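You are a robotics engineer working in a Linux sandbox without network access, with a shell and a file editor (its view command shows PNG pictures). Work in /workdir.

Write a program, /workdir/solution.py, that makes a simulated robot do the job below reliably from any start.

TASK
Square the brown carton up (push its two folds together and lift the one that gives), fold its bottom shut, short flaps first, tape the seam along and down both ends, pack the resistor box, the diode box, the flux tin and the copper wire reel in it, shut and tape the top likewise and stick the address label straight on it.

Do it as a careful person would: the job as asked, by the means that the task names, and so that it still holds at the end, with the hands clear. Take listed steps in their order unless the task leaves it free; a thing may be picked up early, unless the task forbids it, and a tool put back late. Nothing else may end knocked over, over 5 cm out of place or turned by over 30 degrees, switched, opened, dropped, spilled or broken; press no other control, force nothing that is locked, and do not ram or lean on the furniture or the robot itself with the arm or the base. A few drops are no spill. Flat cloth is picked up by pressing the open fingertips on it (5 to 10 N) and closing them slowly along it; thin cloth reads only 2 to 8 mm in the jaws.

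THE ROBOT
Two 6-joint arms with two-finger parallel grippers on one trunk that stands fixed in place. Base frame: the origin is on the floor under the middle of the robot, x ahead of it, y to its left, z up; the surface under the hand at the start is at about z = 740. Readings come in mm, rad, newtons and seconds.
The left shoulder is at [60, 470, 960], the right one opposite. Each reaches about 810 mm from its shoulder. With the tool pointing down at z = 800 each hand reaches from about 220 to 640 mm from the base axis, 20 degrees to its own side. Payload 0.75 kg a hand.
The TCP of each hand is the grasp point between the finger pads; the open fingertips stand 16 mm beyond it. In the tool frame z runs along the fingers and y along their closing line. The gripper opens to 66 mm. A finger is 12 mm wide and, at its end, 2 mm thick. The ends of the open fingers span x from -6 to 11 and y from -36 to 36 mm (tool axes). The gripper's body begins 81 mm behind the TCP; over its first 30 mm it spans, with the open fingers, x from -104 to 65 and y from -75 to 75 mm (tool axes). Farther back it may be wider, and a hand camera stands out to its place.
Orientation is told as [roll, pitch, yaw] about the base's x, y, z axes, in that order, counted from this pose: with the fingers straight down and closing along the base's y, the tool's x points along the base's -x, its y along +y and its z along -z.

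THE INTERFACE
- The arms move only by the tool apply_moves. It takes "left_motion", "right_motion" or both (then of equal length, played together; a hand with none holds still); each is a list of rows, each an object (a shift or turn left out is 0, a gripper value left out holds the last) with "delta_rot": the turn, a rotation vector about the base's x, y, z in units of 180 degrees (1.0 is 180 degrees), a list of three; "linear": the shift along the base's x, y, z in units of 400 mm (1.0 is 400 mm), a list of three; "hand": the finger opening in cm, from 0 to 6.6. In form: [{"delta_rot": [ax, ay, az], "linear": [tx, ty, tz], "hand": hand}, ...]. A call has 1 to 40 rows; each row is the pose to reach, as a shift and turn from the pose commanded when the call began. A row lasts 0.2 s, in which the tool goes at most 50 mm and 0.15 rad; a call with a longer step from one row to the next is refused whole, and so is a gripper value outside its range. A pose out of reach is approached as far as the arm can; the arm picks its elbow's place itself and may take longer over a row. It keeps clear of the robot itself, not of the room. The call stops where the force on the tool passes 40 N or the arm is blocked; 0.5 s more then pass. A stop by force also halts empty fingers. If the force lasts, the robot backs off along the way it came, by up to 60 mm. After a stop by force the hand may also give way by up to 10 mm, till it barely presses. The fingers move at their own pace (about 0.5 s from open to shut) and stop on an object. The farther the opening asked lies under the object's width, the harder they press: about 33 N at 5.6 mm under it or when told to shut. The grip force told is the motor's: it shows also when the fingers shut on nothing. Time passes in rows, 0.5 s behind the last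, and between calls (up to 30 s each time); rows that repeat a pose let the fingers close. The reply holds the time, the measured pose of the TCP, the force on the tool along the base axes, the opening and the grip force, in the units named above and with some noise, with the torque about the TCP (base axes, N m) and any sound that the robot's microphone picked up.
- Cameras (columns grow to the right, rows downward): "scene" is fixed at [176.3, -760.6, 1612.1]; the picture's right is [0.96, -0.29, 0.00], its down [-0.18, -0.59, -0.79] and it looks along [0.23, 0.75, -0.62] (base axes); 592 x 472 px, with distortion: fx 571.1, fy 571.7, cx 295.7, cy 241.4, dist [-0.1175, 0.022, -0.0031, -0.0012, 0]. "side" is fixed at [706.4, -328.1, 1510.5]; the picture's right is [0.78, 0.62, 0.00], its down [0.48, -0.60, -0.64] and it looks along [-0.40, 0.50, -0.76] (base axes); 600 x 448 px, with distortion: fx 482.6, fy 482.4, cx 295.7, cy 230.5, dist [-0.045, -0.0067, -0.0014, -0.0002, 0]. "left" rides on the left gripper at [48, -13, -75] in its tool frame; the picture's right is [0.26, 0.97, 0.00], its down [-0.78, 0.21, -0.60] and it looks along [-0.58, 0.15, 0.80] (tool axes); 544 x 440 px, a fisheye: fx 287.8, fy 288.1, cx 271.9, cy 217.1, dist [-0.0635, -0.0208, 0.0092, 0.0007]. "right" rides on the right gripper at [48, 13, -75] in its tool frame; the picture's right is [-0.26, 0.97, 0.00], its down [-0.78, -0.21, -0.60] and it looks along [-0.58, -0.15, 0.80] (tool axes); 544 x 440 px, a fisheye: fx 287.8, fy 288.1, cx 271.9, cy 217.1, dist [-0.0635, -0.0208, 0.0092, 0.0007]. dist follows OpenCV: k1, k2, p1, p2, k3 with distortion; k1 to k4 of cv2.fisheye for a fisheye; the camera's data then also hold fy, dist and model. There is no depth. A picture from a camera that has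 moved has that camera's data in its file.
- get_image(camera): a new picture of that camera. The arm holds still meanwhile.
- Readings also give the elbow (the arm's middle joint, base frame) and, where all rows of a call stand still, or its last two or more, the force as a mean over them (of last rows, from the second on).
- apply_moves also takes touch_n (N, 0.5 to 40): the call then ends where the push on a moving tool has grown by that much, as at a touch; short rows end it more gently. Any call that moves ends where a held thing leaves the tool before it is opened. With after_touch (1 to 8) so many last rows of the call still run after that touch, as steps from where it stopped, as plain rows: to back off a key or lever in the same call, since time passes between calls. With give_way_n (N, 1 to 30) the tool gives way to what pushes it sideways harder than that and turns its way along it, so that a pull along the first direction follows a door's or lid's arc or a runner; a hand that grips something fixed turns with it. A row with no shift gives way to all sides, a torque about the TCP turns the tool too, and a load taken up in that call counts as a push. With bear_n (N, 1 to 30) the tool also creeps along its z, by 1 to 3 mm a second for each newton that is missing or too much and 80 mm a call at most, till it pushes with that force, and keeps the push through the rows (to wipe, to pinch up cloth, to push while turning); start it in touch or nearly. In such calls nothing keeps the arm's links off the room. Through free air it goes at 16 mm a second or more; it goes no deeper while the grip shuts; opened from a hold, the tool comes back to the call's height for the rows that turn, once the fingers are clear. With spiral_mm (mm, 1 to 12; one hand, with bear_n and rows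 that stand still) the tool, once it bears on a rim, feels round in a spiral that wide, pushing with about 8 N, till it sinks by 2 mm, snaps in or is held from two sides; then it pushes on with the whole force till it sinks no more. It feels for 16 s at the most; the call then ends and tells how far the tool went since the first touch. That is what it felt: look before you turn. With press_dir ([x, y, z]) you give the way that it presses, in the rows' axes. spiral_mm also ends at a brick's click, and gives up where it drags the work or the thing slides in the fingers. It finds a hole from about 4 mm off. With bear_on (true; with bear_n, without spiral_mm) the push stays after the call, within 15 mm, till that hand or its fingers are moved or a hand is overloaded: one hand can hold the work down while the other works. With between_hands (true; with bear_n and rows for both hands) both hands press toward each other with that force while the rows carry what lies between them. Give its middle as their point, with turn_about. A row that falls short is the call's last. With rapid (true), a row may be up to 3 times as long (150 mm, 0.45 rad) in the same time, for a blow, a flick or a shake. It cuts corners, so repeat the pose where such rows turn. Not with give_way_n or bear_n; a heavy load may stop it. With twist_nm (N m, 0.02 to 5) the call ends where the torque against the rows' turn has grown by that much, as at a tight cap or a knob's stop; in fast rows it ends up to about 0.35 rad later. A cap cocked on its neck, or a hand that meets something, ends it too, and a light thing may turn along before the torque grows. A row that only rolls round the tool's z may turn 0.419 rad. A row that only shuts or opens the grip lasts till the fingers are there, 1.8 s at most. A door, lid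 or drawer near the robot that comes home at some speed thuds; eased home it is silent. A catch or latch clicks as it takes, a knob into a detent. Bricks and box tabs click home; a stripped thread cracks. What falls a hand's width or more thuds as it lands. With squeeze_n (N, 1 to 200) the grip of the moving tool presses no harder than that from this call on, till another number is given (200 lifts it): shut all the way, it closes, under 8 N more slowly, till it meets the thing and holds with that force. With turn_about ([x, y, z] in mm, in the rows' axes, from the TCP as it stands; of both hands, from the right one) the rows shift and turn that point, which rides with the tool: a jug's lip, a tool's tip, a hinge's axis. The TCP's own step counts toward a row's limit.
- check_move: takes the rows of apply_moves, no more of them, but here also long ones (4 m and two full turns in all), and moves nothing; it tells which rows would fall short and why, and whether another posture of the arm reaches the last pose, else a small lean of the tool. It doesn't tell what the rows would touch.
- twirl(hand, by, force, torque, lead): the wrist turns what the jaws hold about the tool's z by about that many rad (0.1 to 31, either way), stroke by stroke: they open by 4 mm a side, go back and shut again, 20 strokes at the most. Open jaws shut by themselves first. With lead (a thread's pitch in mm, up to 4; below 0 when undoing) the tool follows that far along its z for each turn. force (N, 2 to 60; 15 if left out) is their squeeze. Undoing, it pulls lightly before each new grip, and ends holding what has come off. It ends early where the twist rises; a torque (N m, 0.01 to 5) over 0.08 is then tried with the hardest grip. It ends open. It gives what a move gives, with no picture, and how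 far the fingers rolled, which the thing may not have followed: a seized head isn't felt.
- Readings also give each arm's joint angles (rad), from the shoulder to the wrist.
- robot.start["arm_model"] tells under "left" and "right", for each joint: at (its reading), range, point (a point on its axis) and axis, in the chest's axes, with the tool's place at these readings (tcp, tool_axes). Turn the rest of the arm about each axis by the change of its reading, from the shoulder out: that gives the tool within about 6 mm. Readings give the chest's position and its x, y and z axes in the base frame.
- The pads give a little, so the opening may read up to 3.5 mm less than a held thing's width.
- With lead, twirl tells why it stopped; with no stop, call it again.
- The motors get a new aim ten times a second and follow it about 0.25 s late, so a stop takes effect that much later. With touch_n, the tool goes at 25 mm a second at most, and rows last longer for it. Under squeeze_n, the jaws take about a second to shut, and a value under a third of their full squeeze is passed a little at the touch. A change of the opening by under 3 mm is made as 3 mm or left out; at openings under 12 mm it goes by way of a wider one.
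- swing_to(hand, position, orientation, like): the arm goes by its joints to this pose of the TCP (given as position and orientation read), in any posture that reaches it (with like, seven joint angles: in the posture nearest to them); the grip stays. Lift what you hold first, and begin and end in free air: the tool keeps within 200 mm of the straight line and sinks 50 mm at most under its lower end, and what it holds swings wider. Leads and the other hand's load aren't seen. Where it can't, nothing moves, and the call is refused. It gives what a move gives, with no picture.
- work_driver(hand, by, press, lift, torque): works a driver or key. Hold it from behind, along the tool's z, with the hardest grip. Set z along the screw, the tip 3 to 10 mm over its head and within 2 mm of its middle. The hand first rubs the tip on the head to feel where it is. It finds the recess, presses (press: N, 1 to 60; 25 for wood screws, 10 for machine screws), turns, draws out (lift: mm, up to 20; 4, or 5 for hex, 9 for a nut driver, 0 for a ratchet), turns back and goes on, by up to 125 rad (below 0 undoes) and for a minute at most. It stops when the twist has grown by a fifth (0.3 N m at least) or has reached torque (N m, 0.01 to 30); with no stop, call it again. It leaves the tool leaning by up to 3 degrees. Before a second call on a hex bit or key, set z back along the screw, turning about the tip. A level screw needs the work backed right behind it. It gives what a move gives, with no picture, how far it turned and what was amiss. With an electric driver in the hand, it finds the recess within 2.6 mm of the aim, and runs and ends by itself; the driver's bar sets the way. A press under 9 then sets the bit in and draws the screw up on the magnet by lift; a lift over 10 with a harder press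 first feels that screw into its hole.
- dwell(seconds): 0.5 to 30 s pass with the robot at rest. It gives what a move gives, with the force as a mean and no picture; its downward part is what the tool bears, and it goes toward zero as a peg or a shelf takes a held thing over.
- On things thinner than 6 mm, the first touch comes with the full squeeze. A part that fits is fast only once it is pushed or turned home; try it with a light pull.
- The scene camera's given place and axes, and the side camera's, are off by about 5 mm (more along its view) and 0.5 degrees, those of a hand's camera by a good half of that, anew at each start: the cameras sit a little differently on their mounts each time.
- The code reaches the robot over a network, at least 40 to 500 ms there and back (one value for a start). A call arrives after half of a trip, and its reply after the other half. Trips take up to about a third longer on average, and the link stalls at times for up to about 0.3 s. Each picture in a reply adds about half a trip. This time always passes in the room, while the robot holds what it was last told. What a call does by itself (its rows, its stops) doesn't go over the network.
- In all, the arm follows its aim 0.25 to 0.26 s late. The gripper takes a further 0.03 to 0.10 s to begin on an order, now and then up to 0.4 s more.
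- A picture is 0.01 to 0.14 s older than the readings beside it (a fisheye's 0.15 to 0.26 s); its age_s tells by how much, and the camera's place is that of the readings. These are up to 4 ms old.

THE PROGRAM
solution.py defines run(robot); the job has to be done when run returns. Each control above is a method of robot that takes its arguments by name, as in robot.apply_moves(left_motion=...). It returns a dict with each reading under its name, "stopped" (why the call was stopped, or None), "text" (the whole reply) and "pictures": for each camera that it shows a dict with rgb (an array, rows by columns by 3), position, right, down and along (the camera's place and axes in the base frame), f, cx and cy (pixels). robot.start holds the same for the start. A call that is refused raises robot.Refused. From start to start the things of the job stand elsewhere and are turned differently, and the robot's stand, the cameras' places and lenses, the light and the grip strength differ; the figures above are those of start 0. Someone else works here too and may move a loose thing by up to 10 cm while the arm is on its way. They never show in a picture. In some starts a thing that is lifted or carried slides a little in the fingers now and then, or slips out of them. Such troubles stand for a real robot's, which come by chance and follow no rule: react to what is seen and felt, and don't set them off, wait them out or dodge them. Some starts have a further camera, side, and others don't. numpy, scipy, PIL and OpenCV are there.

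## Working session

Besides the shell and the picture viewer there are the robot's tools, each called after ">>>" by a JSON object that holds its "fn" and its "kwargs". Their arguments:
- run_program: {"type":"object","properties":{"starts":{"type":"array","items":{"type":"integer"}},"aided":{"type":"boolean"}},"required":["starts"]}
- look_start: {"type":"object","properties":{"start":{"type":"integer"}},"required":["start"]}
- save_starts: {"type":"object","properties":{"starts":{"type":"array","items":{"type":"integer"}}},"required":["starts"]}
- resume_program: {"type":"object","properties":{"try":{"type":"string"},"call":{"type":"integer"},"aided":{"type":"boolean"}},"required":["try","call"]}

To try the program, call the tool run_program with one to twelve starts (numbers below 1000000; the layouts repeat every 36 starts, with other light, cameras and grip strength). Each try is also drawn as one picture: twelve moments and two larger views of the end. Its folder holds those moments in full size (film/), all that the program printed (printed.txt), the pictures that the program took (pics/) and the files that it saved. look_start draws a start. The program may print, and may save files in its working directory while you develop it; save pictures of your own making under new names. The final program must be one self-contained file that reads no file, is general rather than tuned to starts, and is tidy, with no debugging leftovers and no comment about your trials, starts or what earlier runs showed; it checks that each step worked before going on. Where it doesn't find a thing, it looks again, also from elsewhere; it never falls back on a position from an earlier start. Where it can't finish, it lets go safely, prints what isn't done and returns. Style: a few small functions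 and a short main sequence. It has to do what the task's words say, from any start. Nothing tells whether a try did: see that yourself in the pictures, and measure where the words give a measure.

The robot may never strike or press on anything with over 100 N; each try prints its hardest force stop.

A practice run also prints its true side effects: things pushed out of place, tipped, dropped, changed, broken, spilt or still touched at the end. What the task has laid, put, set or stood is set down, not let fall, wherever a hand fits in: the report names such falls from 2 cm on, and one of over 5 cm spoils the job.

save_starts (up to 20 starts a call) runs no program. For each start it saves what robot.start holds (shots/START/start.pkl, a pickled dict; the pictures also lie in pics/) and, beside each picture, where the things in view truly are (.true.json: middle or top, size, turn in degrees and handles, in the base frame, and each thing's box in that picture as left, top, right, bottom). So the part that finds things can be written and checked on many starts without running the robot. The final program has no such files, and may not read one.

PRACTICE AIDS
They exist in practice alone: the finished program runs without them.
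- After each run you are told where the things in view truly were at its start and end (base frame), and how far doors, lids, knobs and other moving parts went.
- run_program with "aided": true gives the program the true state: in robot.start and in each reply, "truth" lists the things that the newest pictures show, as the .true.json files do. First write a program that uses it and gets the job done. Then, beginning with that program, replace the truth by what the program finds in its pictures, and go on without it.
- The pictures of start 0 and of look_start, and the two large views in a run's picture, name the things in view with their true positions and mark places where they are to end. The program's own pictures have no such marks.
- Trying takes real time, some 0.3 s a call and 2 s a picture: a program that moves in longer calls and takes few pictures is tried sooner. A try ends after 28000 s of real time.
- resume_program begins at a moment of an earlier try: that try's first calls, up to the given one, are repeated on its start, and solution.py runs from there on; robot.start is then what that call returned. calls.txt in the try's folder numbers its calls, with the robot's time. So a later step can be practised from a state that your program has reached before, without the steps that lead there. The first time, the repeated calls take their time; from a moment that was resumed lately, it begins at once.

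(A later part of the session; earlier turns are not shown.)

View /workdir/v/a.png

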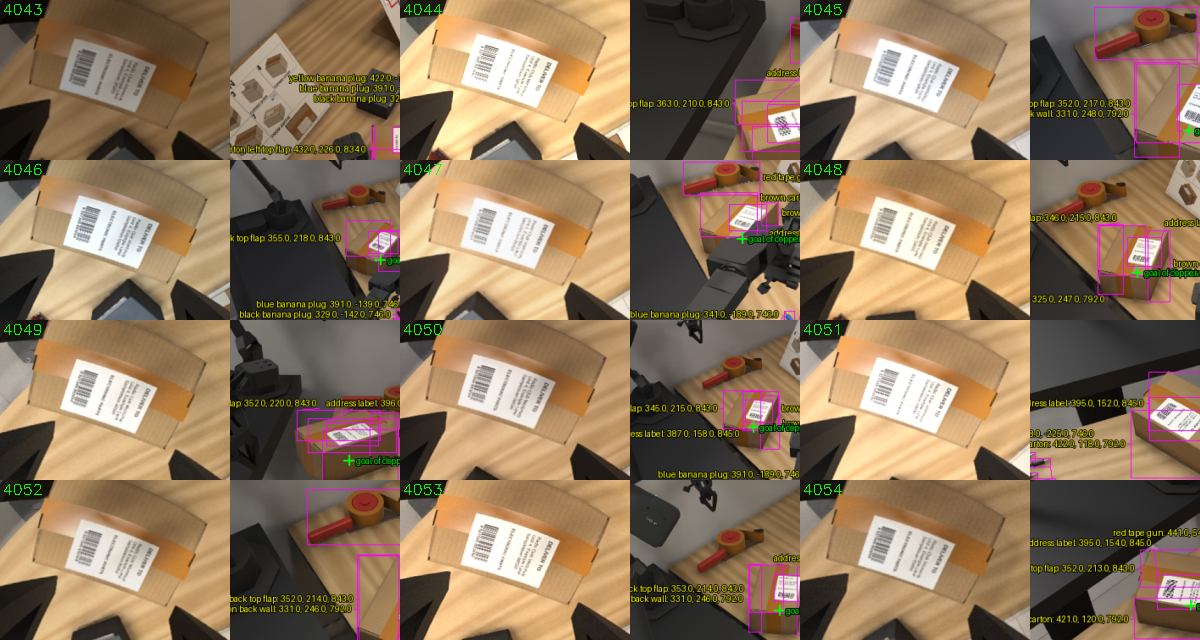

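View /workdir/v/b.png

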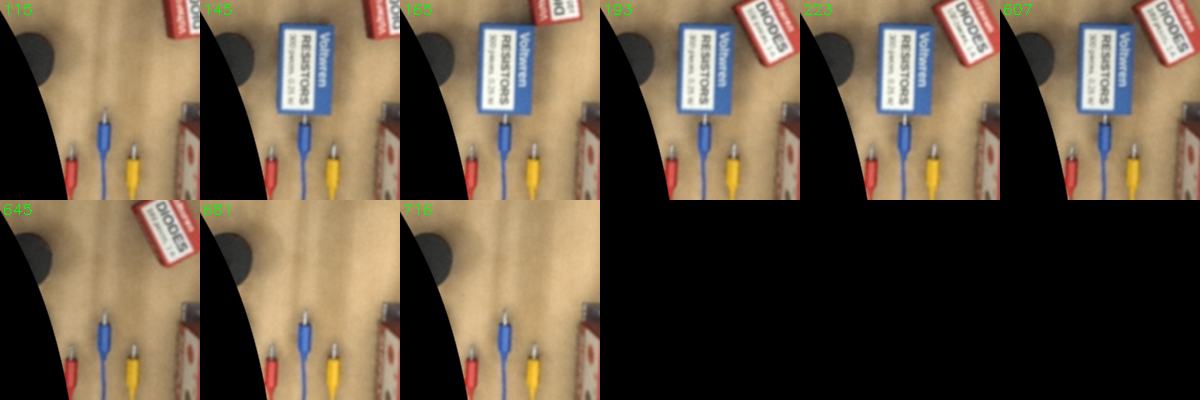

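>>> {"fn": "run_program", "kwargs": {"starts": [4055,4056,4057,4058,4059,4060,4061,4062,4063,4064,4065,4066], "aided": false}}

```text
start 4055: the program ran to its end; ended at 1621 s after 810 calls; force stops 0; side effects: none; picture: runs/126_start4055/film.png
truly, at the start (base frame, mm): resistor box middle [306.0, 105.0, 755.0], turned -119.0 degrees; brown carton inside top [478.0, 312.0, 818.0], turned -79.0 degrees; diode box middle [409.0, 62.0, 754.0], turned 116.0 degrees; flux tin middle [431.0, -81.0, 753.0], turned -70.0 degrees; copper wire reel middle [317.0, -64.0, 756.0], turned -94.0 degrees; address label middle [538.0, -31.0, 815.0], turned -120.0 degrees; brown carton left bottom flap middle [432.0, 339.0, 748.0], turned to 0.0 degrees (shut 90.0, open 0.0); red tape gun middle [466.0, 557.0, 769.0], turned -1.0 degrees; brown carton front bottom flap middle [435.0, 304.0, 742.0], turned to 0.0 degrees (shut 90.0, open 0.0); brown carton left wall middle [515.0, 355.0, 748.0], turned to 2.0 degrees (shut 90.0, open 0.0); black banana plug middle [329.0, -192.0, 746.0], turned 90.0 degrees; blue banana plug middle [391.0, -189.0, 746.0], turned 90.0 degrees; green banana plug middle [298.0, -225.0, 746.0], turned 90.0 degrees; brown carton left top flap middle [599.0, 371.0, 748.0], turned to 0.0 degrees (shut 90.0, open 0.0); red banana plug middle [360.0, -227.0, 746.0], turned 90.0 degrees; brown carton front top flap middle [609.0, 337.0, 742.0], turned to 0.0 degrees (shut 90.0, open 0.0)
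truly, at the end (base frame, mm): brown carton middle [428.0, 120.0, 792.0], turned -146.0 degrees; resistor box middle [379.0, 141.0, 761.0], turned -54.0 degrees; brown carton inside top [385.0, 184.0, 748.0], turned -146.0 degrees; diode box middle [431.0, 167.0, 760.0], turned -53.0 degrees; flux tin middle [329.0, 193.0, 760.0], turned 75.0 degrees; copper wire reel middle [370.0, 226.0, 761.0], turned 15.0 degrees; address label middle [402.0, 153.0, 845.0], turned -57.0 degrees; green banana plug middle [298.0, -225.0, 746.0], turned 90.0 degrees; red banana plug middle [360.0, -227.0, 746.0], turned 90.0 degrees; black banana plug middle [329.0, -192.0, 746.0], turned 90.0 degrees; brown carton back top flap middle [358.0, 212.0, 843.0], turned to 90.2 degrees (shut 90.0, open 0.0); blue banana plug middle [391.0, -189.0, 746.0], turned 90.0 degrees; yellow banana plug middle [422.0, -223.0, 746.0], turned 90.0 degrees; brown carton left top flap middle [444.0, 222.0, 835.0], turned to 96.7 degrees (shut 90.0, open 0.0); brown carton back wall middle [337.0, 244.0, 792.0], turned to 92.5 degrees (shut 90.0, open 0.0); brown carton left wall middle [475.0, 245.0, 792.0], turned to 87.5 degrees (shut 90.0, open 0.0)
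truly, parts that move: brown carton left bottom flap turns from 90 (shut) to 0 (open) degrees: 0 at the start, 0 to 167 on the way, 89.7 at the end; brown carton front bottom flap turns from 90 (shut) to 0 (open) degrees: 0 at the start, -1.5 to 90.5 on the way, 90 at the end; brown carton left wall turns from 90 (shut) to 0 (open) degrees: 2 at the start, 2 to 135 on the way, 87.5 at the end; brown carton left top flap turns from 90 (shut) to 0 (open) degrees: 0 at the start, -9.5 to 162.6 on the way, 96.7 at the end; brown carton front top flap turns from 90 (shut) to 0 (open) degrees: 0 at the start, -101.6 to 90.5 on the way, 90.5 at the end; brown carton right bottom flap turns from 90 (shut) to 0 (open) degrees: -0 at the start, -0 to 167.1 on the way, 89.7 at the end; brown carton back bottom flap turns from 90 (shut) to 0 (open) degrees: 0 at the start, -9.4 to 90.7 on the way, 90 at the end; brown carton right wall turns from 90 (shut) to 0 (open) degrees: 2 at the start, 2 to 135 on the way, 87.5 at the end

start 4056: the program ran to its end; ended at 947 s after 490 calls; force stops 4, the hardest at 40 N; side effects: none; picture: runs/126_start4056/film.png
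truly, at the start (base frame, mm): resistor box middle [359.0, 74.0, 755.0], turned -103.0 degrees; brown carton inside top [445.0, 395.0, 818.0], turned -90.0 degrees; diode box middle [467.0, 33.0, 754.0], turned -85.0 degrees; flux tin middle [447.0, -55.0, 753.0], turned 159.0 degrees; copper wire reel middle [333.0, -67.0, 756.0], turned -12.0 degrees; address label middle [558.0, 74.0, 815.0], turned -93.0 degrees; brown carton left bottom flap middle [405.0, 430.0, 748.0], turned to 0.0 degrees (shut 90.0, open 0.0); brown carton front bottom flap middle [401.0, 395.0, 742.0], turned to 0.0 degrees (shut 90.0, open 0.0); brown carton back bottom flap middle [401.0, 245.0, 751.0], turned to 0.0 degrees (shut 90.0, open 0.0); brown carton left wall middle [490.0, 430.0, 748.0], turned to 2.0 degrees (shut 90.0, open 0.0); brown carton right bottom flap middle [405.0, 210.0, 744.0], turned to -0.0 degrees (shut 90.0, open 0.0); brown carton back wall middle [490.0, 245.0, 751.0], turned to 178.0 degrees (shut 90.0, open 0.0); brown carton right wall middle [490.0, 210.0, 744.0], turned to 2.0 degrees (shut 90.0, open 0.0); brown carton left top flap middle [575.0, 430.0, 748.0], turned to 0.0 degrees (shut 90.0, open 0.0); brown carton front top flap middle [579.0, 395.0, 742.0], turned to 0.0 degrees (shut 90.0, open 0.0); red tape gun middle [491.0, 591.0, 769.0], turned 1.0 degrees
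truly, at the end (base frame, mm): brown carton middle [440.0, 133.0, 866.0], turned 4.0 degrees; resistor box middle [361.0, -2.0, 755.0], turned 0.0 degrees; brown carton inside top [435.0, 210.0, 911.0], turned 4.0 degrees; diode box middle [452.0, 9.0, 754.0], turned 180.0 degrees; flux tin middle [447.0, -55.0, 753.0], turned 159.0 degrees; copper wire reel middle [333.0, -67.0, 756.0], turned -12.0 degrees; address label middle [564.0, 80.0, 815.0], turned -99.0 degrees; brown carton back wall middle [437.0, 287.0, 866.0], turned to 92.6 degrees (shut 90.0, open 0.0); brown carton back bottom flap middle [439.0, 249.0, 917.0], turned to 90.2 degrees (shut 90.0, open 0.0); brown carton front bottom flap middle [437.0, 171.0, 917.0], turned to 90.5 degrees (shut 90.0, open 0.0); brown carton left bottom flap middle [364.0, 204.0, 907.0], turned to 99.1 degrees (shut 90.0, open 0.0); brown carton right bottom flap middle [512.0, 216.0, 907.0], turned to 99.0 degrees (shut 90.0, open 0.0); brown carton left wall middle [326.0, 203.0, 866.0], turned to 87.4 degrees (shut 90.0, open 0.0); brown carton back top flap middle [437.0, 286.0, 778.0], turned to 1.2 degrees (shut 90.0, open 0.0); brown carton front top flap middle [440.0, 132.0, 778.0], turned to -1.0 degrees (shut 90.0, open 0.0); brown carton right wall middle [550.0, 217.0, 866.0], turned to 87.4 degrees (shut 90.0, open 0.0)
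truly, parts that move: brown carton left bottom flap turns from 90 (shut) to 0 (open) degrees: 0 at the start, 0 to 165.8 on the way, 99.1 at the end; brown carton front bottom flap turns from 90 (shut) to 0 (open) degrees: 0 at the start, -1.5 to 90.5 on the way, 90.5 at the end; brown carton back bottom flap turns from 90 (shut) to 0 (open) degrees: 0 at the start, -6.9 to 90.6 on the way, 90.2 at the end; brown carton left wall turns from 90 (shut) to 0 (open) degrees: 2 at the start, 2 to 135 on the way, 87.4 at the end; brown carton right bottom flap turns from 90 (shut) to 0 (open) degrees: -0 at the start, -0 to 166.4 on the way, 99 at the end; brown carton back wall turns from 90 (shut) to 0 (open) degrees: 178 at the start, 45 to 178 on the way, 92.6 at the end; brown carton right wall turns from 90 (shut) to 0 (open) degrees: 2 at the start, 2 to 135 on the way, 87.4 at the end; brown carton left top flap turns from 90 (shut) to 0 (open) degrees: 0 at the start, 0 to 0 on the way, 0 at the end
tip the carton over: stopped in row 6 (right hand): the force on the tool passed its limit at 40 N (the readings are from after the stop); the commanded pose is now the measured one
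tip the carton over: stopped in row 6 (right hand): the force on the tool passed its limit at 40 N (the readings are from after the stop); the commanded pose is now the measured one
tip the carton over: stopped in row 6 (right hand): the force on the tool passed its limit at 40 N (the readings are from after the stop); the commanded pose is now the measured one
tip the carton over: stopped in row 5 (right hand): the force on the tool passed its limit at 40 N (the readings are from after the stop); the commanded pose is now the measured one
Not done: tip the carton over, and all that comes after it.

start 4057: the program ran to its end; ended at 1745 s after 852 calls; force stops 0; side effects: none; picture: runs/126_start4057/film.png
truly, at the start (base frame, mm): resistor box middle [315.0, 19.0, 755.0], turned -76.0 degrees; brown carton inside top [373.0, 318.0, 818.0], turned -59.0 degrees; diode box middle [421.0, 21.0, 754.0], turned 30.0 degrees; flux tin middle [412.0, -70.0, 753.0], turned -144.0 degrees; copper wire reel middle [297.0, -85.0, 756.0], turned 110.0 degrees; address label middle [561.0, 2.0, 815.0], turned -98.0 degrees; brown carton left wall middle [393.0, 371.0, 748.0], turned to 2.0 degrees (shut 90.0, open 0.0); brown carton left bottom flap middle [320.0, 326.0, 748.0], turned to 0.0 degrees (shut 90.0, open 0.0); brown carton left top flap middle [465.0, 415.0, 748.0], turned to 0.0 degrees (shut 90.0, open 0.0); brown carton front bottom flap middle [335.0, 294.0, 742.0], turned to 0.0 degrees (shut 90.0, open 0.0); brown carton front top flap middle [487.0, 387.0, 742.0], turned to 0.0 degrees (shut 90.0, open 0.0); red tape gun middle [462.0, 549.0, 769.0], turned -3.0 degrees; blue banana plug middle [391.0, -188.0, 746.0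], turned 90.0 degrees; black banana plug middle [329.0, -191.0, 746.0], turned 90.0 degrees; brown carton back bottom flap middle [413.0, 167.0, 751.0], turned to 0.0 degrees (shut 90.0, open 0.0); label feeder middle [587.0, -2.0, 777.0], turned -98.0 degrees
truly, at the end (base frame, mm): brown carton middle [429.0, 123.0, 792.0], turned -146.0 degrees; resistor box middle [377.0, 142.0, 761.0], turned 125.0 degrees; brown carton inside top [387.0, 187.0, 748.0], turned -146.0 degrees; diode box middle [427.0, 167.0, 760.0], turned -55.0 degrees; flux tin middle [331.0, 199.0, 760.0], turned 47.0 degrees; copper wire reel middle [376.0, 227.0, 762.0], turned -47.0 degrees; address label middle [403.0, 155.0, 845.0], turned -56.0 degrees; green banana plug middle [298.0, -224.0, 746.0], turned 90.0 degrees; red banana plug middle [360.0, -226.0, 746.0], turned 90.0 degrees; black banana plug middle [329.0, -191.0, 746.0], turned 90.0 degrees; blue banana plug middle [391.0, -188.0, 746.0], turned 90.0 degrees; brown carton back top flap middle [360.0, 215.0, 843.0], turned to 90.3 degrees (shut 90.0, open 0.0); yellow banana plug middle [422.0, -222.0, 746.0], turned 90.0 degrees; brown carton left top flap middle [446.0, 224.0, 836.0], turned to 95.3 degrees (shut 90.0, open 0.0); brown carton back wall middle [339.0, 247.0, 792.0], turned to 92.6 degrees (shut 90.0, open 0.0); brown carton front top flap middle [408.0, 154.0, 843.0], turned to 90.5 degrees (shut 90.0, open 0.0)
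truly, parts that move: brown carton left wall turns from 90 (shut) to 0 (open) degrees: 2 at the start, 2 to 135 on the way, 87.4 at the end; brown carton left bottom flap turns from 90 (shut) to 0 (open) degrees: 0 at the start, 0 to 164.2 on the way, 89.7 at the end; brown carton left top flap turns from 90 (shut) to 0 (open) degrees: 0 at the start, -6.1 to 164 on the way, 95.3 at the end; brown carton front bottom flap turns from 90 (shut) to 0 (open) degrees: 0 at the start, -1.5 to 90.5 on the way, 90 at the end; brown carton front top flap turns from 90 (shut) to 0 (open) degrees: 0 at the start, -95.6 to 90.5 on the way, 90.5 at the end; brown carton back bottom flap turns from 90 (shut) to 0 (open) degrees: 0 at the start, -7.8 to 90.6 on the way, 90 at the end; brown carton back wall turns from 90 (shut) to 0 (open) degrees: 178 at the start, 45 to 178 on the way, 92.6 at the end; brown carton right bottom flap turns from 90 (shut) to 0 (open) degrees: -0 at the start, -0 to 166.2 on the way, 89.8 at the end
pack the goods: it is not in the fingers

start 4058: the program ran to its end; ended at 1768 s after 842 calls; force stops 0; side effects: none; picture: runs/126_start4058/film.png
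truly, at the start (base frame, mm): resistor box middle [296.0, 47.0, 755.0], turned -65.0 degrees; brown carton inside top [386.0, 372.0, 818.0], turned -86.0 degrees; diode box middle [401.0, 43.0, 754.0], turned 1.0 degrees; flux tin middle [446.0, -40.0, 753.0], turned 83.0 degrees; copper wire reel middle [353.0, -50.0, 756.0], turned 106.0 degrees; address label middle [530.0, -24.0, 815.0], turned -89.0 degrees; brown carton right bottom flap middle [359.0, 185.0, 744.0], turned to -0.0 degrees (shut 90.0, open 0.0); brown carton back bottom flap middle [352.0, 220.0, 751.0], turned to 0.0 degrees (shut 90.0, open 0.0); black banana plug middle [329.0, -142.0, 746.0], turned 90.0 degrees; blue banana plug middle [391.0, -139.0, 746.0], turned 90.0 degrees; green banana plug middle [298.0, -175.0, 746.0], turned 90.0 degrees; brown carton right wall middle [443.0, 191.0, 744.0], turned to 2.0 degrees (shut 90.0, open 0.0); red banana plug middle [360.0, -177.0, 746.0], turned 90.0 degrees; brown carton back wall middle [441.0, 226.0, 751.0], turned to 178.0 degrees (shut 90.0, open 0.0); yellow banana plug middle [422.0, -173.0, 746.0], turned 90.0 degrees; label feeder middle [556.0, -23.0, 777.0], turned -89.0 degrees
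truly, at the end (base frame, mm): brown carton middle [420.0, 121.0, 792.0], turned -146.0 degrees; resistor box middle [368.0, 139.0, 762.0], turned -55.0 degrees; brown carton inside top [377.0, 185.0, 748.0], turned -146.0 degrees; diode box middle [424.0, 168.0, 760.0], turned -52.0 degrees; flux tin middle [323.0, 197.0, 760.0], turned -149.0 degrees; copper wire reel middle [368.0, 225.0, 762.0], turned -140.0 degrees; address label middle [396.0, 152.0, 845.0], turned -57.0 degrees; green banana plug middle [298.0, -175.0, 746.0], turned 90.0 degrees; red banana plug middle [360.0, -177.0, 746.0], turned 90.0 degrees; brown carton back top flap middle [350.0, 213.0, 843.0], turned to 90.2 degrees (shut 90.0, open 0.0); black banana plug middle [329.0, -142.0, 746.0], turned 90.0 degrees; brown carton left top flap middle [437.0, 223.0, 834.0], turned to 98.4 degrees (shut 90.0, open 0.0); yellow banana plug middle [422.0, -173.0, 746.0], turned 90.0 degrees; brown carton back wall middle [329.0, 245.0, 792.0], turned to 92.5 degrees (shut 90.0, open 0.0); blue banana plug middle [391.0, -139.0, 746.0], turned 90.0 degrees; brown carton left wall middle [467.0, 246.0, 792.0], turned to 87.5 degrees (shut 90.0, open 0.0)
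truly, parts that move: brown carton right bottom flap turns from 90 (shut) to 0 (open) degrees: -0 at the start, -0 to 167.7 on the way, 89.7 at the end; brown carton back bottom flap turns from 90 (shut) to 0 (open) degrees: 0 at the start, -7.7 to 90.6 on the way, 90 at the end; brown carton right wall turns from 90 (shut) to 0 (open) degrees: 2 at the start, 2 to 135 on the way, 87.5 at the end; brown carton back wall turns from 90 (shut) to 0 (open) degrees: 178 at the start, 45 to 178 on the way, 92.5 at the end; brown carton left bottom flap turns from 90 (shut) to 0 (open) degrees: 0 at the start, 0 to 167.1 on the way, 89.7 at the end; brown carton front bottom flap turns from 90 (shut) to 0 (open) degrees: 0 at the start, -1.5 to 90.6 on the way, 90 at the end; brown carton left wall turns from 90 (shut) to 0 (open) degrees: 2 at the start, 2 to 135 on the way, 87.5 at the end; brown carton right top flap turns from 90 (shut) to 0 (open) degrees: -0 at the start, -0 to 166.4 on the way, 99.7 at the end
move the resistor box out of the way: it is not where it was put

start 4059: the program ran to its end; ended at 1585 s after 806 calls; force stops 0; side effects: none; picture: runs/126_start4059/film.png
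truly, at the start (base frame, mm): resistor box middle [334.0, 86.0, 755.0], turned -73.0 degrees; brown carton inside top [495.0, 320.0, 818.0], turned -85.0 degrees; diode box middle [425.0, 27.0, 754.0], turned -120.0 degrees; flux tin middle [442.0, -86.0, 753.0], turned 62.0 degrees; copper wire reel middle [322.0, -113.0, 756.0], turned -93.0 degrees; address label middle [555.0, -63.0, 815.0], turned -88.0 degrees; brown carton front bottom flap middle [451.0, 316.0, 742.0], turned to 0.0 degrees (shut 90.0, open 0.0); brown carton left bottom flap middle [452.0, 352.0, 748.0], turned to 0.0 degrees (shut 90.0, open 0.0); brown carton back bottom flap middle [465.0, 167.0, 751.0], turned to 0.0 degrees (shut 90.0, open 0.0); wiring chart middle [688.0, -390.0, 894.0], turned -90.0 degrees; brown carton left wall middle [537.0, 360.0, 748.0], turned to 2.0 degrees (shut 90.0, open 0.0); brown carton back wall middle [554.0, 175.0, 751.0], turned to 178.0 degrees (shut 90.0, open 0.0); brown carton right wall middle [557.0, 140.0, 744.0], turned to 2.0 degrees (shut 90.0, open 0.0); red tape gun middle [436.0, 543.0, 769.0], turned -3.0 degrees; red banana plug middle [360.0, -226.0, 746.0], turned 90.0 degrees; yellow banana plug middle [422.0, -222.0, 746.0], turned 90.0 degrees
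truly, at the end (base frame, mm): brown carton middle [431.0, 124.0, 792.0], turned -147.0 degrees; resistor box middle [380.0, 143.0, 761.0], turned -55.0 degrees; brown carton inside top [389.0, 188.0, 748.0], turned -147.0 degrees; diode box middle [432.0, 170.0, 760.0], turned -54.0 degrees; flux tin middle [335.0, 199.0, 760.0], turned -128.0 degrees; copper wire reel middle [379.0, 228.0, 762.0], turned 122.0 degrees; address label middle [406.0, 157.0, 845.0], turned -57.0 degrees; green banana plug middle [298.0, -224.0, 746.0], turned 90.0 degrees; red banana plug middle [360.0, -226.0, 746.0], turned 90.0 degrees; black banana plug middle [329.0, -191.0, 746.0], turned 90.0 degrees; blue banana plug middle [391.0, -188.0, 746.0], turned 90.0 degrees; brown carton back top flap middle [363.0, 216.0, 843.0], turned to 90.2 degrees (shut 90.0, open 0.0); yellow banana plug middle [422.0, -222.0, 746.0], turned 90.0 degrees; brown carton left top flap middle [449.0, 225.0, 834.0], turned to 97.2 degrees (shut 90.0, open 0.0); brown carton back wall middle [342.0, 248.0, 792.0], turned to 92.6 degrees (shut 90.0, open 0.0); red tape gun middle [441.0, 541.0, 769.0], turned -3.0 degrees
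truly, parts that move: brown carton front bottom flap turns from 90 (shut) to 0 (open) degrees: 0 at the start, -1.5 to 90.6 on the way, 90 at the end; brown carton left bottom flap turns from 90 (shut) to 0 (open) degrees: 0 at the start, 0 to 166.2 on the way, 89.7 at the end; brown carton back bottom flap turns from 90 (shut) to 0 (open) degrees: 0 at the start, -8.3 to 90.6 on the way, 90 at the end; brown carton left wall turns from 90 (shut) to 0 (open) degrees: 2 at the start, 2 to 135 on the way, 87.4 at the end; brown carton back wall turns from 90 (shut) to 0 (open) degrees: 178 at the start, 45 to 178 on the way, 92.6 at the end; brown carton right wall turns from 90 (shut) to 0 (open) degrees: 2 at the start, 2 to 135 on the way, 87.4 at the end; brown carton back top flap turns from 90 (shut) to 0 (open) degrees: 0 at the start, -97.8 to 90.5 on the way, 90.2 at the end; brown carton right top flap turns from 90 (shut) to 0 (open) degrees: -0 at the start, -0 to 168.1 on the way, 96.2 at the end
move the resistor box out of the way: it is not in the fingers

start 4060: the program ran to its end; ended at 1615 s after 822 calls; force stops 0; side effects: none; picture: runs/126_start4060/film.png
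truly, at the start (base frame, mm): resistor box middle [319.0, -6.0, 755.0], turned -98.0 degrees; brown carton inside top [459.0, 326.0, 818.0], turned -114.0 degrees; diode box middle [448.0, 4.0, 754.0], turned -107.0 degrees; flux tin middle [433.0, -108.0, 753.0], turned 84.0 degrees; copper wire reel middle [314.0, -115.0, 756.0], turned -93.0 degrees; address label middle [549.0, -24.0, 815.0], turned -100.0 degrees; brown carton left bottom flap middle [436.0, 375.0, 748.0], turned to 0.0 degrees (shut 90.0, open 0.0); brown carton front bottom flap middle [418.0, 344.0, 742.0], turned to 0.0 degrees (shut 90.0, open 0.0); brown carton left wall middle [514.0, 341.0, 748.0], turned to 2.0 degrees (shut 90.0, open 0.0); red tape gun middle [451.0, 541.0, 769.0], turned -1.0 degrees; brown carton back bottom flap middle [358.0, 207.0, 751.0], turned to 0.0 degrees (shut 90.0, open 0.0); brown carton left top flap middle [591.0, 307.0, 748.0], turned to 0.0 degrees (shut 90.0, open 0.0); brown carton front top flap middle [581.0, 273.0, 742.0], turned to 0.0 degrees (shut 90.0, open 0.0); brown carton back wall middle [440.0, 171.0, 751.0], turned to 178.0 degrees (shut 90.0, open 0.0); brown carton right bottom flap middle [348.0, 173.0, 744.0], turned to -0.0 degrees (shut 90.0, open 0.0); brown carton right wall middle [426.0, 139.0, 744.0], turned to 2.0 degrees (shut 90.0, open 0.0)
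truly, at the end (base frame, mm): brown carton middle [427.0, 128.0, 792.0], turned -146.0 degrees; resistor box middle [378.0, 149.0, 761.0], turned -54.0 degrees; brown carton inside top [384.0, 192.0, 748.0], turned -146.0 degrees; diode box middle [428.0, 172.0, 760.0], turned -54.0 degrees; flux tin middle [323.0, 196.0, 760.0], turned -105.0 degrees; copper wire reel middle [370.0, 231.0, 761.0], turned 120.0 degrees; address label middle [404.0, 162.0, 845.0], turned -57.0 degrees; green banana plug middle [298.0, -225.0, 746.0], turned 90.0 degrees; red banana plug middle [360.0, -227.0, 746.0], turned 90.0 degrees; black banana plug middle [329.0, -192.0, 746.0], turned 90.0 degrees; blue banana plug middle [391.0, -189.0, 746.0], turned 90.0 degrees; yellow banana plug middle [422.0, -223.0, 746.0], turned 90.0 degrees; brown carton back top flap middle [357.0, 220.0, 843.0], turned to 90.3 degrees (shut 90.0, open 0.0); brown carton left top flap middle [444.0, 230.0, 835.0], turned to 96.4 degrees (shut 90.0, open 0.0); brown carton back wall middle [336.0, 251.0, 792.0], turned to 92.6 degrees (shut 90.0, open 0.0); red tape gun middle [429.0, 542.0, 769.0], turned -3.0 degrees
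truly, parts that move: brown carton left bottom flap turns from 90 (shut) to 0 (open) degrees: 0 at the start, 0 to 163.9 on the way, 89.7 at the end; brown carton front bottom flap turns from 90 (shut) to 0 (open) degrees: 0 at the start, -1.5 to 90.5 on the way, 90 at the end; brown carton left wall turns from 90 (shut) to 0 (open) degrees: 2 at the start, 2 to 135 on the way, 87.4 at the end; brown carton back bottom flap turns from 90 (shut) to 0 (open) degrees: 0 at the start, -7.7 to 90.5 on the way, 90 at the end; brown carton left top flap turns from 90 (shut) to 0 (open) degrees: 0 at the start, -7.7 to 162 on the way, 96.4 at the end; brown carton front top flap turns from 90 (shut) to 0 (open) degrees: 0 at the start, -95 to 90.5 on the way, 90.5 at the end; brown carton back wall turns from 90 (shut) to 0 (open) degrees: 178 at the start, 45 to 178 on the way, 92.6 at the end; brown carton right bottom flap turns from 90 (shut) to 0 (open) degrees: -0 at the start, -0 to 162.6 on the way, 89.7 at the end

start 4061: the program ran to its end; ended at 1627 s after 807 calls; force stops 0; side effects: none; picture: runs/126_start4061/film.png
truly, at the start (base frame, mm): resistor box middle [361.0, 56.0, 755.0], turned -94.0 degrees; brown carton inside top [401.0, 371.0, 818.0], turned -95.0 degrees; diode box middle [473.0, 37.0, 754.0], turned 172.0 degrees; flux tin middle [427.0, -40.0, 753.0], turned -179.0 degrees; copper wire reel middle [340.0, -59.0, 756.0], turned 142.0 degrees; address label middle [586.0, 70.0, 815.0], turned -88.0 degrees; brown carton left bottom flap middle [364.0, 409.0, 748.0], turned to 0.0 degrees (shut 90.0, open 0.0); brown carton front bottom flap middle [357.0, 375.0, 742.0], turned to 0.0 degrees (shut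 90.0, open 0.0); brown carton left wall middle [449.0, 401.0, 748.0], turned to 2.0 degrees (shut 90.0, open 0.0); brown carton left top flap middle [534.0, 394.0, 748.0], turned to 0.0 degrees (shut 90.0, open 0.0); brown carton front top flap middle [534.0, 358.0, 742.0], turned to 0.0 degrees (shut 90.0, open 0.0); red tape gun middle [495.0, 602.0, 769.0], turned -1.0 degrees; brown carton back bottom flap middle [343.0, 226.0, 751.0], turned to 0.0 degrees (shut 90.0, open 0.0); brown carton back wall middle [432.0, 217.0, 751.0], turned to 178.0 degrees (shut 90.0, open 0.0); brown carton right wall middle [428.0, 182.0, 744.0], turned to 2.0 degrees (shut 90.0, open 0.0); brown carton back top flap middle [520.0, 209.0, 751.0], turned to 0.0 degrees (shut 90.0, open 0.0)
truly, at the end (base frame, mm): brown carton middle [419.0, 124.0, 792.0], turned -146.0 degrees; resistor box middle [369.0, 145.0, 761.0], turned -53.0 degrees; brown carton inside top [376.0, 187.0, 748.0], turned -146.0 degrees; diode box middle [418.0, 168.0, 760.0], turned 125.0 degrees; flux tin middle [320.0, 202.0, 760.0], turned 26.0 degrees; copper wire reel middle [366.0, 229.0, 762.0], turned -109.0 degrees; address label middle [390.0, 157.0, 845.0], turned -56.0 degrees; green banana plug middle [348.0, -175.0, 746.0], turned 90.0 degrees; brown carton back top flap middle [349.0, 216.0, 843.0], turned to 90.2 degrees (shut 90.0, open 0.0); red banana plug middle [410.0, -177.0, 746.0], turned 90.0 degrees; black banana plug middle [379.0, -142.0, 746.0], turned 90.0 degrees; brown carton left top flap middle [435.0, 225.0, 835.0], turned to 95.7 degrees (shut 90.0, open 0.0); brown carton back wall middle [327.0, 247.0, 792.0], turned to 92.6 degrees (shut 90.0, open 0.0); blue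 banana plug middle [441.0, -139.0, 746.0], turned 90.0 degrees; yellow banana plug middle [472.0, -173.0, 746.0], turned 90.0 degrees; brown carton left wall middle [466.0, 248.0, 792.0], turned to 87.4 degrees (shut 90.0, open 0.0)
truly, parts that move: brown carton left bottom flap turns from 90 (shut) to 0 (open) degrees: 0 at the start, 0 to 165.7 on the way, 89.7 at the end; brown carton front bottom flap turns from 90 (shut) to 0 (open) degrees: 0 at the start, -3.2 to 90.5 on the way, 90 at the end; brown carton left wall turns from 90 (shut) to 0 (open) degrees: 2 at the start, 2 to 135 on the way, 87.4 at the end; brown carton left top flap turns from 90 (shut) to 0 (open) degrees: 0 at the start, -8 to 164.3 on the way, 95.7 at the end; brown carton front top flap turns from 90 (shut) to 0 (open) degrees: 0 at the start, -94 to 90.5 on the way, 90.5 at the end; brown carton back bottom flap turns from 90 (shut) to 0 (open) degrees: 0 at the start, -8.5 to 90.6 on the way, 90 at the end; brown carton back wall turns from 90 (shut) to 0 (open) degrees: 178 at the start, 45 to 178 on the way, 92.6 at the end; brown carton right wall turns from 90 (shut) to 0 (open) degrees: 2 at the start, 2 to 135 on the way, 87.4 at the end

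start 4062: the program ran to its end; ended at 1858 s after 891 calls; force stops 0; side effects: none; picture: runs/126_start4062/film.png
truly, at the start (base frame, mm): resistor box middle [329.0, 52.0, 755.0], turned -59.0 degrees; brown carton inside top [404.0, 347.0, 818.0], turned -80.0 degrees; diode box middle [458.0, 30.0, 754.0], turned -137.0 degrees; flux tin middle [467.0, -88.0, 753.0], turned -10.0 degrees; copper wire reel middle [306.0, -117.0, 756.0], turned -105.0 degrees; address label middle [569.0, -45.0, 815.0], turned -95.0 degrees; brown carton right bottom flap middle [395.0, 158.0, 744.0], turned to -0.0 degrees (shut 90.0, open 0.0); brown carton back bottom flap middle [385.0, 192.0, 751.0], turned to 0.0 degrees (shut 90.0, open 0.0); blue banana plug middle [391.0, -189.0, 746.0], turned 90.0 degrees; black banana plug middle [329.0, -192.0, 746.0], turned 90.0 degrees; brown carton right wall middle [479.0, 172.0, 744.0], turned to 2.0 degrees (shut 90.0, open 0.0); brown carton left bottom flap middle [358.0, 375.0, 748.0], turned to 0.0 degrees (shut 90.0, open 0.0); label feeder middle [595.0, -48.0, 777.0], turned -95.0 degrees; brown carton left wall middle [442.0, 389.0, 748.0], turned to 2.0 degrees (shut 90.0, open 0.0); brown carton front bottom flap middle [360.0, 339.0, 742.0], turned to 0.0 degrees (shut 90.0, open 0.0); red banana plug middle [360.0, -227.0, 746.0], turned 90.0 degrees
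truly, at the end (base frame, mm): brown carton middle [422.0, 120.0, 792.0], turned -147.0 degrees; resistor box middle [371.0, 143.0, 761.0], turned -57.0 degrees; brown carton inside top [380.0, 185.0, 748.0], turned -147.0 degrees; diode box middle [426.0, 165.0, 760.0], turned 125.0 degrees; copper wire reel middle [367.0, 230.0, 762.0], turned 112.0 degrees; address label middle [394.0, 158.0, 845.0], turned -57.0 degrees; green banana plug middle [298.0, -225.0, 746.0], turned 90.0 degrees; red banana plug middle [360.0, -227.0, 746.0], turned 90.0 degrees; black banana plug middle [329.0, -192.0, 746.0], turned 90.0 degrees; brown carton back top flap middle [354.0, 214.0, 843.0], turned to 90.1 degrees (shut 90.0, open 0.0); blue banana plug middle [391.0, -189.0, 746.0], turned 25.0 degrees; yellow banana plug middle [422.0, -223.0, 746.0], turned 90.0 degrees; brown carton left top flap middle [441.0, 222.0, 833.0], turned to 99.4 degrees (shut 90.0, open 0.0); brown carton back wall middle [333.0, 246.0, 792.0], turned to 92.6 degrees (shut 90.0, open 0.0); red tape gun middle [430.0, 547.0, 769.0], turned 0.0 degrees; brown carton left wall middle [472.0, 244.0, 792.0], turned to 87.4 degrees (shut 90.0, open 0.0)
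truly, parts that move: brown carton right bottom flap turns from 90 (shut) to 0 (open) degrees: -0 at the start, -0 to 163.9 on the way, 89.7 at the end; brown carton back bottom flap turns from 90 (shut) to 0 (open) degrees: 0 at the start, -7.3 to 90.5 on the way, 90 at the end; brown carton right wall turns from 90 (shut) to 0 (open) degrees: 2 at the start, 2 to 135 on the way, 87.4 at the end; brown carton left bottom flap turns from 90 (shut) to 0 (open) degrees: 0 at the start, 0 to 163.1 on the way, 89.7 at the end; brown carton left wall turns from 90 (shut) to 0 (open) degrees: 2 at the start, 2 to 135 on the way, 87.4 at the end; brown carton front bottom flap turns from 90 (shut) to 0 (open) degrees: 0 at the start, -1.5 to 90.5 on the way, 90 at the end; brown carton back wall turns from 90 (shut) to 0 (open) degrees: 178 at the start, 45 to 178 on the way, 92.6 at the end; brown carton right top flap turns from 90 (shut) to 0 (open) degrees: -0 at the start, -0 to 163.6 on the way, 96.7 at the end
pack the goods: it is not in the fingers

start 4063: the program ran to its end; ended at 1979 s after 1059 calls; force stops 2, the hardest at 46 N; side effects: none; picture: runs/126_start4063/film.png
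truly, at the start (base frame, mm): resistor box middle [322.0, 62.0, 755.0], turned 128.0 degrees; brown carton inside top [340.0, 382.0, 818.0], turned -100.0 degrees; diode box middle [412.0, 45.0, 754.0], turned -89.0 degrees; flux tin middle [540.0, 206.0, 753.0], turned -61.0 degrees; copper wire reel middle [398.0, -35.0, 756.0], turned 98.0 degrees; address label middle [521.0, 40.0, 815.0], turned -92.0 degrees; brown carton right wall middle [353.0, 192.0, 744.0], turned to 2.0 degrees (shut 90.0, open 0.0); brown carton right bottom flap middle [270.0, 206.0, 744.0], turned to -0.0 degrees (shut 90.0, open 0.0); black banana plug middle [329.0, -142.0, 746.0], turned 90.0 degrees; brown carton back wall middle [359.0, 226.0, 751.0], turned to 178.0 degrees (shut 90.0, open 0.0); brown carton back bottom flap middle [272.0, 241.0, 751.0], turned to 0.0 degrees (shut 90.0, open 0.0); blue banana plug middle [391.0, -139.0, 746.0], turned 90.0 degrees; brown carton right top flap middle [437.0, 177.0, 744.0], turned to -0.0 degrees (shut 90.0, open 0.0); green banana plug middle [298.0, -175.0, 746.0], turned 90.0 degrees; red banana plug middle [360.0, -177.0, 746.0], turned 90.0 degrees; brown carton back top flap middle [447.0, 211.0, 751.0], turned to 0.0 degrees (shut 90.0, open 0.0)
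truly, at the end (base frame, mm): brown carton middle [420.0, 122.0, 792.0], turned -147.0 degrees; resistor box middle [367.0, 145.0, 761.0], turned 125.0 degrees; brown carton inside top [378.0, 186.0, 748.0], turned -147.0 degrees; diode box middle [419.0, 169.0, 760.0], turned -55.0 degrees; flux tin middle [311.0, 192.0, 760.0], turned 50.0 degrees; copper wire reel middle [365.0, 228.0, 761.0], turned -149.0 degrees; address label middle [393.0, 157.0, 845.0], turned -57.0 degrees; green banana plug middle [298.0, -175.0, 746.0], turned 90.0 degrees; red banana plug middle [360.0, -177.0, 746.0], turned 90.0 degrees; brown carton back top flap middle [351.0, 215.0, 843.0], turned to 90.2 degrees (shut 90.0, open 0.0); black banana plug middle [329.0, -142.0, 746.0], turned 90.0 degrees; yellow banana plug middle [422.0, -173.0, 746.0], turned 90.0 degrees; brown carton left top flap middle [438.0, 223.0, 836.0], turned to 94.9 degrees (shut 90.0, open 0.0); blue banana plug middle [391.0, -139.0, 746.0], turned 90.0 degrees; brown carton back wall middle [330.0, 247.0, 792.0], turned to 92.6 degrees (shut 90.0, open 0.0); brown carton left wall middle [469.0, 246.0, 792.0], turned to 87.4 degrees (shut 90.0, open 0.0)
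truly, parts that move: brown carton right wall turns from 90 (shut) to 0 (open) degrees: 2 at the start, 2 to 135 on the way, 87.4 at the end; brown carton right bottom flap turns from 90 (shut) to 0 (open) degrees: -0 at the start, -0 to 164.7 on the way, 89.7 at the end; brown carton back wall turns from 90 (shut) to 0 (open) degrees: 178 at the start, 45 to 178 on the way, 92.6 at the end; brown carton back bottom flap turns from 90 (shut) to 0 (open) degrees: 0 at the start, -7.9 to 90.6 on the way, 90 at the end; brown carton right top flap turns from 90 (shut) to 0 (open) degrees: -0 at the start, -0 to 163.1 on the way, 96.5 at the end; brown carton back top flap turns from 90 (shut) to 0 (open) degrees: 0 at the start, -97.9 to 90.5 on the way, 90.2 at the end; brown carton left bottom flap turns from 90 (shut) to 0 (open) degrees: 0 at the start, 0 to 168 on the way, 89.7 at the end; brown carton left wall turns from 90 (shut) to 0 (open) degrees: 2 at the start, 2 to 135 on the way, 87.4 at the end
move the flux tin out of the way: it is not in the fingers
move the diode box out of the way: stopped in row 3 (left hand): the force on the tool passed its limit at 40 N (the readings are from after the stop); the commanded pose is now the measured one
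move the diode box out of the way: stopped in row 3 (left hand): the force on the tool passed its limit at 46 N (the readings are from after the stop); the commanded pose is now the measured one
tape the seam: stopped in row 15 (left hand): the held thing left the tool; the commanded pose is now the measured one

start 4064: the program ran to its end; ended at 1795 s after 843 calls; force stops 1, the hardest at 40 N; side effects: none; picture: runs/126_start4064/film.png
truly, at the start (base frame, mm): resistor box middle [368.0, 70.0, 755.0], turned 3.0 degrees; brown carton inside top [375.0, 388.0, 818.0], turned -84.0 degrees; diode box middle [467.0, 76.0, 754.0], turned -118.0 degrees; flux tin middle [430.0, -46.0, 753.0], turned 23.0 degrees; copper wire reel middle [313.0, -57.0, 756.0], turned -19.0 degrees; address label middle [575.0, 7.0, 815.0], turned -104.0 degrees; brown carton left bottom flap middle [332.0, 419.0, 748.0], turned to 0.0 degrees (shut 90.0, open 0.0); brown carton left wall middle [416.0, 427.0, 748.0], turned to 2.0 degrees (shut 90.0, open 0.0); brown carton front bottom flap middle [331.0, 384.0, 742.0], turned to 0.0 degrees (shut 90.0, open 0.0); brown carton left top flap middle [501.0, 436.0, 748.0], turned to 0.0 degrees (shut 90.0, open 0.0); brown carton front top flap middle [508.0, 401.0, 742.0], turned to 0.0 degrees (shut 90.0, open 0.0); red tape gun middle [470.0, 600.0, 769.0], turned -3.0 degrees; brown carton back bottom flap middle [346.0, 235.0, 751.0], turned to 0.0 degrees (shut 90.0, open 0.0); brown carton back wall middle [434.0, 243.0, 751.0], turned to 178.0 degrees (shut 90.0, open 0.0); brown carton right bottom flap middle [353.0, 200.0, 744.0], turned to -0.0 degrees (shut 90.0, open 0.0); brown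 carton back top flap middle [523.0, 252.0, 751.0], turned to 0.0 degrees (shut 90.0, open 0.0)
truly, at the end (base frame, mm): brown carton middle [424.0, 126.0, 792.0], turned -145.0 degrees; resistor box middle [371.0, 144.0, 762.0], turned -54.0 degrees; brown carton inside top [381.0, 189.0, 748.0], turned -145.0 degrees; diode box middle [424.0, 173.0, 760.0], turned 127.0 degrees; flux tin middle [319.0, 201.0, 760.0], turned -132.0 degrees; copper wire reel middle [368.0, 233.0, 762.0], turned 91.0 degrees; address label middle [397.0, 159.0, 845.0], turned -55.0 degrees; green banana plug middle [298.0, -175.0, 746.0], turned 90.0 degrees; red banana plug middle [360.0, -177.0, 746.0], turned 90.0 degrees; brown carton back top flap middle [354.0, 217.0, 843.0], turned to 90.3 degrees (shut 90.0, open 0.0); black banana plug middle [329.0, -142.0, 746.0], turned 90.0 degrees; yellow banana plug middle [422.0, -173.0, 746.0], turned 90.0 degrees; blue banana plug middle [391.0, -139.0, 746.0], turned 90.0 degrees; brown carton left top flap middle [440.0, 228.0, 834.0], turned to 97.2 degrees (shut 90.0, open 0.0); brown carton back wall middle [332.0, 249.0, 792.0], turned to 92.5 degrees (shut 90.0, open 0.0); brown carton left wall middle [470.0, 251.0, 792.0], turned to 87.5 degrees (shut 90.0, open 0.0)
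truly, parts that move: brown carton left bottom flap turns from 90 (shut) to 0 (open) degrees: 0 at the start, 0 to 165.5 on the way, 89.7 at the end; brown carton left wall turns from 90 (shut) to 0 (open) degrees: 2 at the start, 2 to 135 on the way, 87.5 at the end; brown carton front bottom flap turns from 90 (shut) to 0 (open) degrees: 0 at the start, -1.5 to 90.5 on the way, 90 at the end; brown carton left top flap turns from 90 (shut) to 0 (open) degrees: 0 at the start, -6.9 to 168.6 on the way, 97.2 at the end; brown carton front top flap turns from 90 (shut) to 0 (open) degrees: 0 at the start, -97.7 to 90.5 on the way, 90.5 at the end; brown carton back bottom flap turns from 90 (shut) to 0 (open) degrees: 0 at the start, -8.4 to 90.6 on the way, 90 at the end; brown carton back wall turns from 90 (shut) to 0 (open) degrees: 178 at the start, 45 to 178 on the way, 92.5 at the end; brown carton right bottom flap turns from 90 (shut) to 0 (open) degrees: -0 at the start, -0 to 165.6 on the way, 89.7 at the end
square the carton up: stopped in row 2 (right hand): the force on the tool passed its limit at 40 N (the readings are from after the stop); the commanded pose is now the measured one

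start 4065: the program ran to its end; ended at 1661 s after 797 calls; force stops 0; side effects: none; picture: runs/126_start4065/film.png
truly, at the start (base frame, mm): resistor box middle [318.0, -4.0, 755.0], turned -29.0 degrees; brown carton inside top [310.0, 333.0, 818.0], turned -83.0 degrees; diode box middle [455.0, 51.0, 754.0], turned -118.0 degrees; flux tin middle [536.0, -93.0, 753.0], turned -12.0 degrees; copper wire reel middle [317.0, -107.0, 756.0], turned -8.0 degrees; address label middle [565.0, 20.0, 815.0], turned -91.0 degrees; brown carton left top flap middle [434.0, 383.0, 748.0], turned to 0.0 degrees (shut 90.0, open 0.0); brown carton left wall middle [350.0, 373.0, 748.0], turned to 2.0 degrees (shut 90.0, open 0.0); red tape gun middle [452.0, 548.0, 769.0], turned 4.0 degrees; brown carton front top flap middle [443.0, 349.0, 742.0], turned to 0.0 degrees (shut 90.0, open 0.0); wiring chart middle [687.0, -390.0, 894.0], turned -90.0 degrees; brown carton left bottom flap middle [266.0, 363.0, 748.0], turned to 0.0 degrees (shut 90.0, open 0.0); brown carton front bottom flap middle [266.0, 328.0, 742.0], turned to 0.0 degrees (shut 90.0, open 0.0); brown carton back top flap middle [460.0, 200.0, 751.0], turned to 0.0 degrees (shut 90.0, open 0.0); brown carton back wall middle [372.0, 189.0, 751.0], turned to 178.0 degrees (shut 90.0, open 0.0); red banana plug middle [360.0, -227.0, 746.0], turned 90.0 degrees
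truly, at the end (base frame, mm): brown carton middle [417.0, 122.0, 792.0], turned -147.0 degrees; resistor box middle [365.0, 142.0, 761.0], turned -56.0 degrees; brown carton inside top [375.0, 186.0, 748.0], turned -147.0 degrees; diode box middle [416.0, 169.0, 760.0], turned 123.0 degrees; copper wire reel middle [367.0, 231.0, 762.0], turned -151.0 degrees; address label middle [394.0, 154.0, 845.0], turned -57.0 degrees; green banana plug middle [298.0, -225.0, 746.0], turned 90.0 degrees; red banana plug middle [360.0, -227.0, 746.0], turned 90.0 degrees; black banana plug middle [329.0, -192.0, 746.0], turned 90.0 degrees; brown carton back top flap middle [349.0, 215.0, 843.0], turned to 90.1 degrees (shut 90.0, open 0.0); blue banana plug middle [391.0, -189.0, 746.0], turned 90.0 degrees; yellow banana plug middle [422.0, -223.0, 746.0], turned 90.0 degrees; brown carton left top flap middle [436.0, 224.0, 832.0], turned to 100.2 degrees (shut 90.0, open 0.0); brown carton back wall middle [328.0, 247.0, 792.0], turned to 92.5 degrees (shut 90.0, open 0.0); red tape gun middle [458.0, 547.0, 769.0], turned 4.0 degrees; brown carton front top flap middle [396.0, 154.0, 843.0], turned to 90.6 degrees (shut 90.0, open 0.0)
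truly, parts that move: brown carton left top flap turns from 90 (shut) to 0 (open) degrees: 0 at the start, -5.4 to 164.9 on the way, 100.2 at the end; brown carton left wall turns from 90 (shut) to 0 (open) degrees: 2 at the start, 2 to 135 on the way, 87.5 at the end; brown carton front top flap turns from 90 (shut) to 0 (open) degrees: 0 at the start, -97.4 to 90.6 on the way, 90.6 at the end; brown carton left bottom flap turns from 90 (shut) to 0 (open) degrees: 0 at the start, 0 to 163.5 on the way, 89.7 at the end; brown carton front bottom flap turns from 90 (shut) to 0 (open) degrees: 0 at the start, -1.5 to 90.5 on the way, 90 at the end; brown carton back top flap turns from 90 (shut) to 0 (open) degrees: 0 at the start, -98 to 90.5 on the way, 90.1 at the end; brown carton back wall turns from 90 (shut) to 0 (open) degrees: 178 at the start, 45 to 178 on the way, 92.5 at the end; brown carton right bottom flap turns from 90 (shut) to 0 (open) degrees: -0 at the start, -0 to 165.1 on the way, 89.7 at the end

start 4066: the program ran to its end; ended at 1660 s after 762 calls; force stops 0; side effects: none; picture: runs/126_start4066/film.png
truly, at the start (base frame, mm): resistor box middle [321.0, 0.0, 755.0], turned -60.0 degrees; brown carton inside top [372.0, 366.0, 818.0], turned -93.0 degrees; diode box middle [425.0, 29.0, 754.0], turned -118.0 degrees; flux tin middle [459.0, -107.0, 753.0], turned 176.0 degrees; copper wire reel middle [382.0, -101.0, 756.0], turned 167.0 degrees; address label middle [565.0, -12.0, 815.0], turned -90.0 degrees; brown carton left bottom flap middle [334.0, 404.0, 748.0], turned to 0.0 degrees (shut 90.0, open 0.0); brown carton left wall middle [419.0, 398.0, 748.0], turned to 2.0 degrees (shut 90.0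, open 0.0); brown carton front bottom flap middle [328.0, 369.0, 742.0], turned to 0.0 degrees (shut 90.0, open 0.0); wiring chart middle [688.0, -390.0, 894.0], turned -90.0 degrees; red tape gun middle [433.0, 559.0, 769.0], turned 1.0 degrees; brown carton left top flap middle [503.0, 393.0, 748.0], turned to 0.0 degrees (shut 90.0, open 0.0); brown carton front top flap middle [505.0, 358.0, 742.0], turned to 0.0 degrees (shut 90.0, open 0.0); brown carton back bottom flap middle [319.0, 219.0, 751.0], turned to 0.0 degrees (shut 90.0, open 0.0); brown carton back wall middle [408.0, 214.0, 751.0], turned to 178.0 degrees (shut 90.0, open 0.0); brown carton right bottom flap middle [321.0, 184.0, 744.0], turned to -0.0 degrees (shut 90.0, open 0.0)
truly, at the end (base frame, mm): brown carton middle [428.0, 124.0, 792.0], turned -146.0 degrees; resistor box middle [374.0, 144.0, 762.0], turned -51.0 degrees; brown carton inside top [385.0, 188.0, 748.0], turned -146.0 degrees; diode box middle [427.0, 170.0, 760.0], turned -55.0 degrees; flux tin middle [329.0, 197.0, 760.0], turned -13.0 degrees; copper wire reel middle [371.0, 229.0, 761.0], turned -4.0 degrees; address label middle [401.0, 160.0, 845.0], turned -57.0 degrees; green banana plug middle [298.0, -224.0, 746.0], turned 90.0 degrees; red banana plug middle [360.0, -226.0, 746.0], turned 90.0 degrees; black banana plug middle [329.0, -191.0, 746.0], turned 90.0 degrees; blue banana plug middle [391.0, -188.0, 746.0], turned 90.0 degrees; brown carton back top flap middle [358.0, 216.0, 843.0], turned to 90.2 degrees (shut 90.0, open 0.0); yellow banana plug middle [422.0, -222.0, 746.0], turned 90.0 degrees; brown carton left top flap middle [445.0, 226.0, 833.0], turned to 99.5 degrees (shut 90.0,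 open 0.0); brown carton back wall middle [337.0, 248.0, 792.0], turned to 92.6 degrees (shut 90.0, open 0.0); red tape gun middle [435.0, 557.0, 769.0], turned 1.0 degrees
truly, parts that move: brown carton left bottom flap turns from 90 (shut) to 0 (open) degrees: 0 at the start, 0 to 167.4 on the way, 89.7 at the end; brown carton left wall turns from 90 (shut) to 0 (open) degrees: 2 at the start, 2 to 135 on the way, 87.4 at the end; brown carton front bottom flap turns from 90 (shut) to 0 (open) degrees: 0 at the start, -1.5 to 90.6 on the way, 90 at the end; brown carton left top flap turns from 90 (shut) to 0 (open) degrees: 0 at the start, -9.1 to 165.5 on the way, 99.5 at the end; brown carton front top flap turns from 90 (shut) to 0 (open) degrees: 0 at the start, -95.7 to 90.6 on the way, 90.6 at the end; brown carton back bottom flap turns from 90 (shut) to 0 (open) degrees: 0 at the start, -8.1 to 90.6 on the way, 90 at the end; brown carton back wall turns from 90 (shut) to 0 (open) degrees: 178 at the start, 45 to 178 on the way, 92.6 at the end; brown carton right bottom flap turns from 90 (shut) to 0 (open) degrees: -0 at the start, -0 to 165.3 on the way, 89.7 at the end
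```

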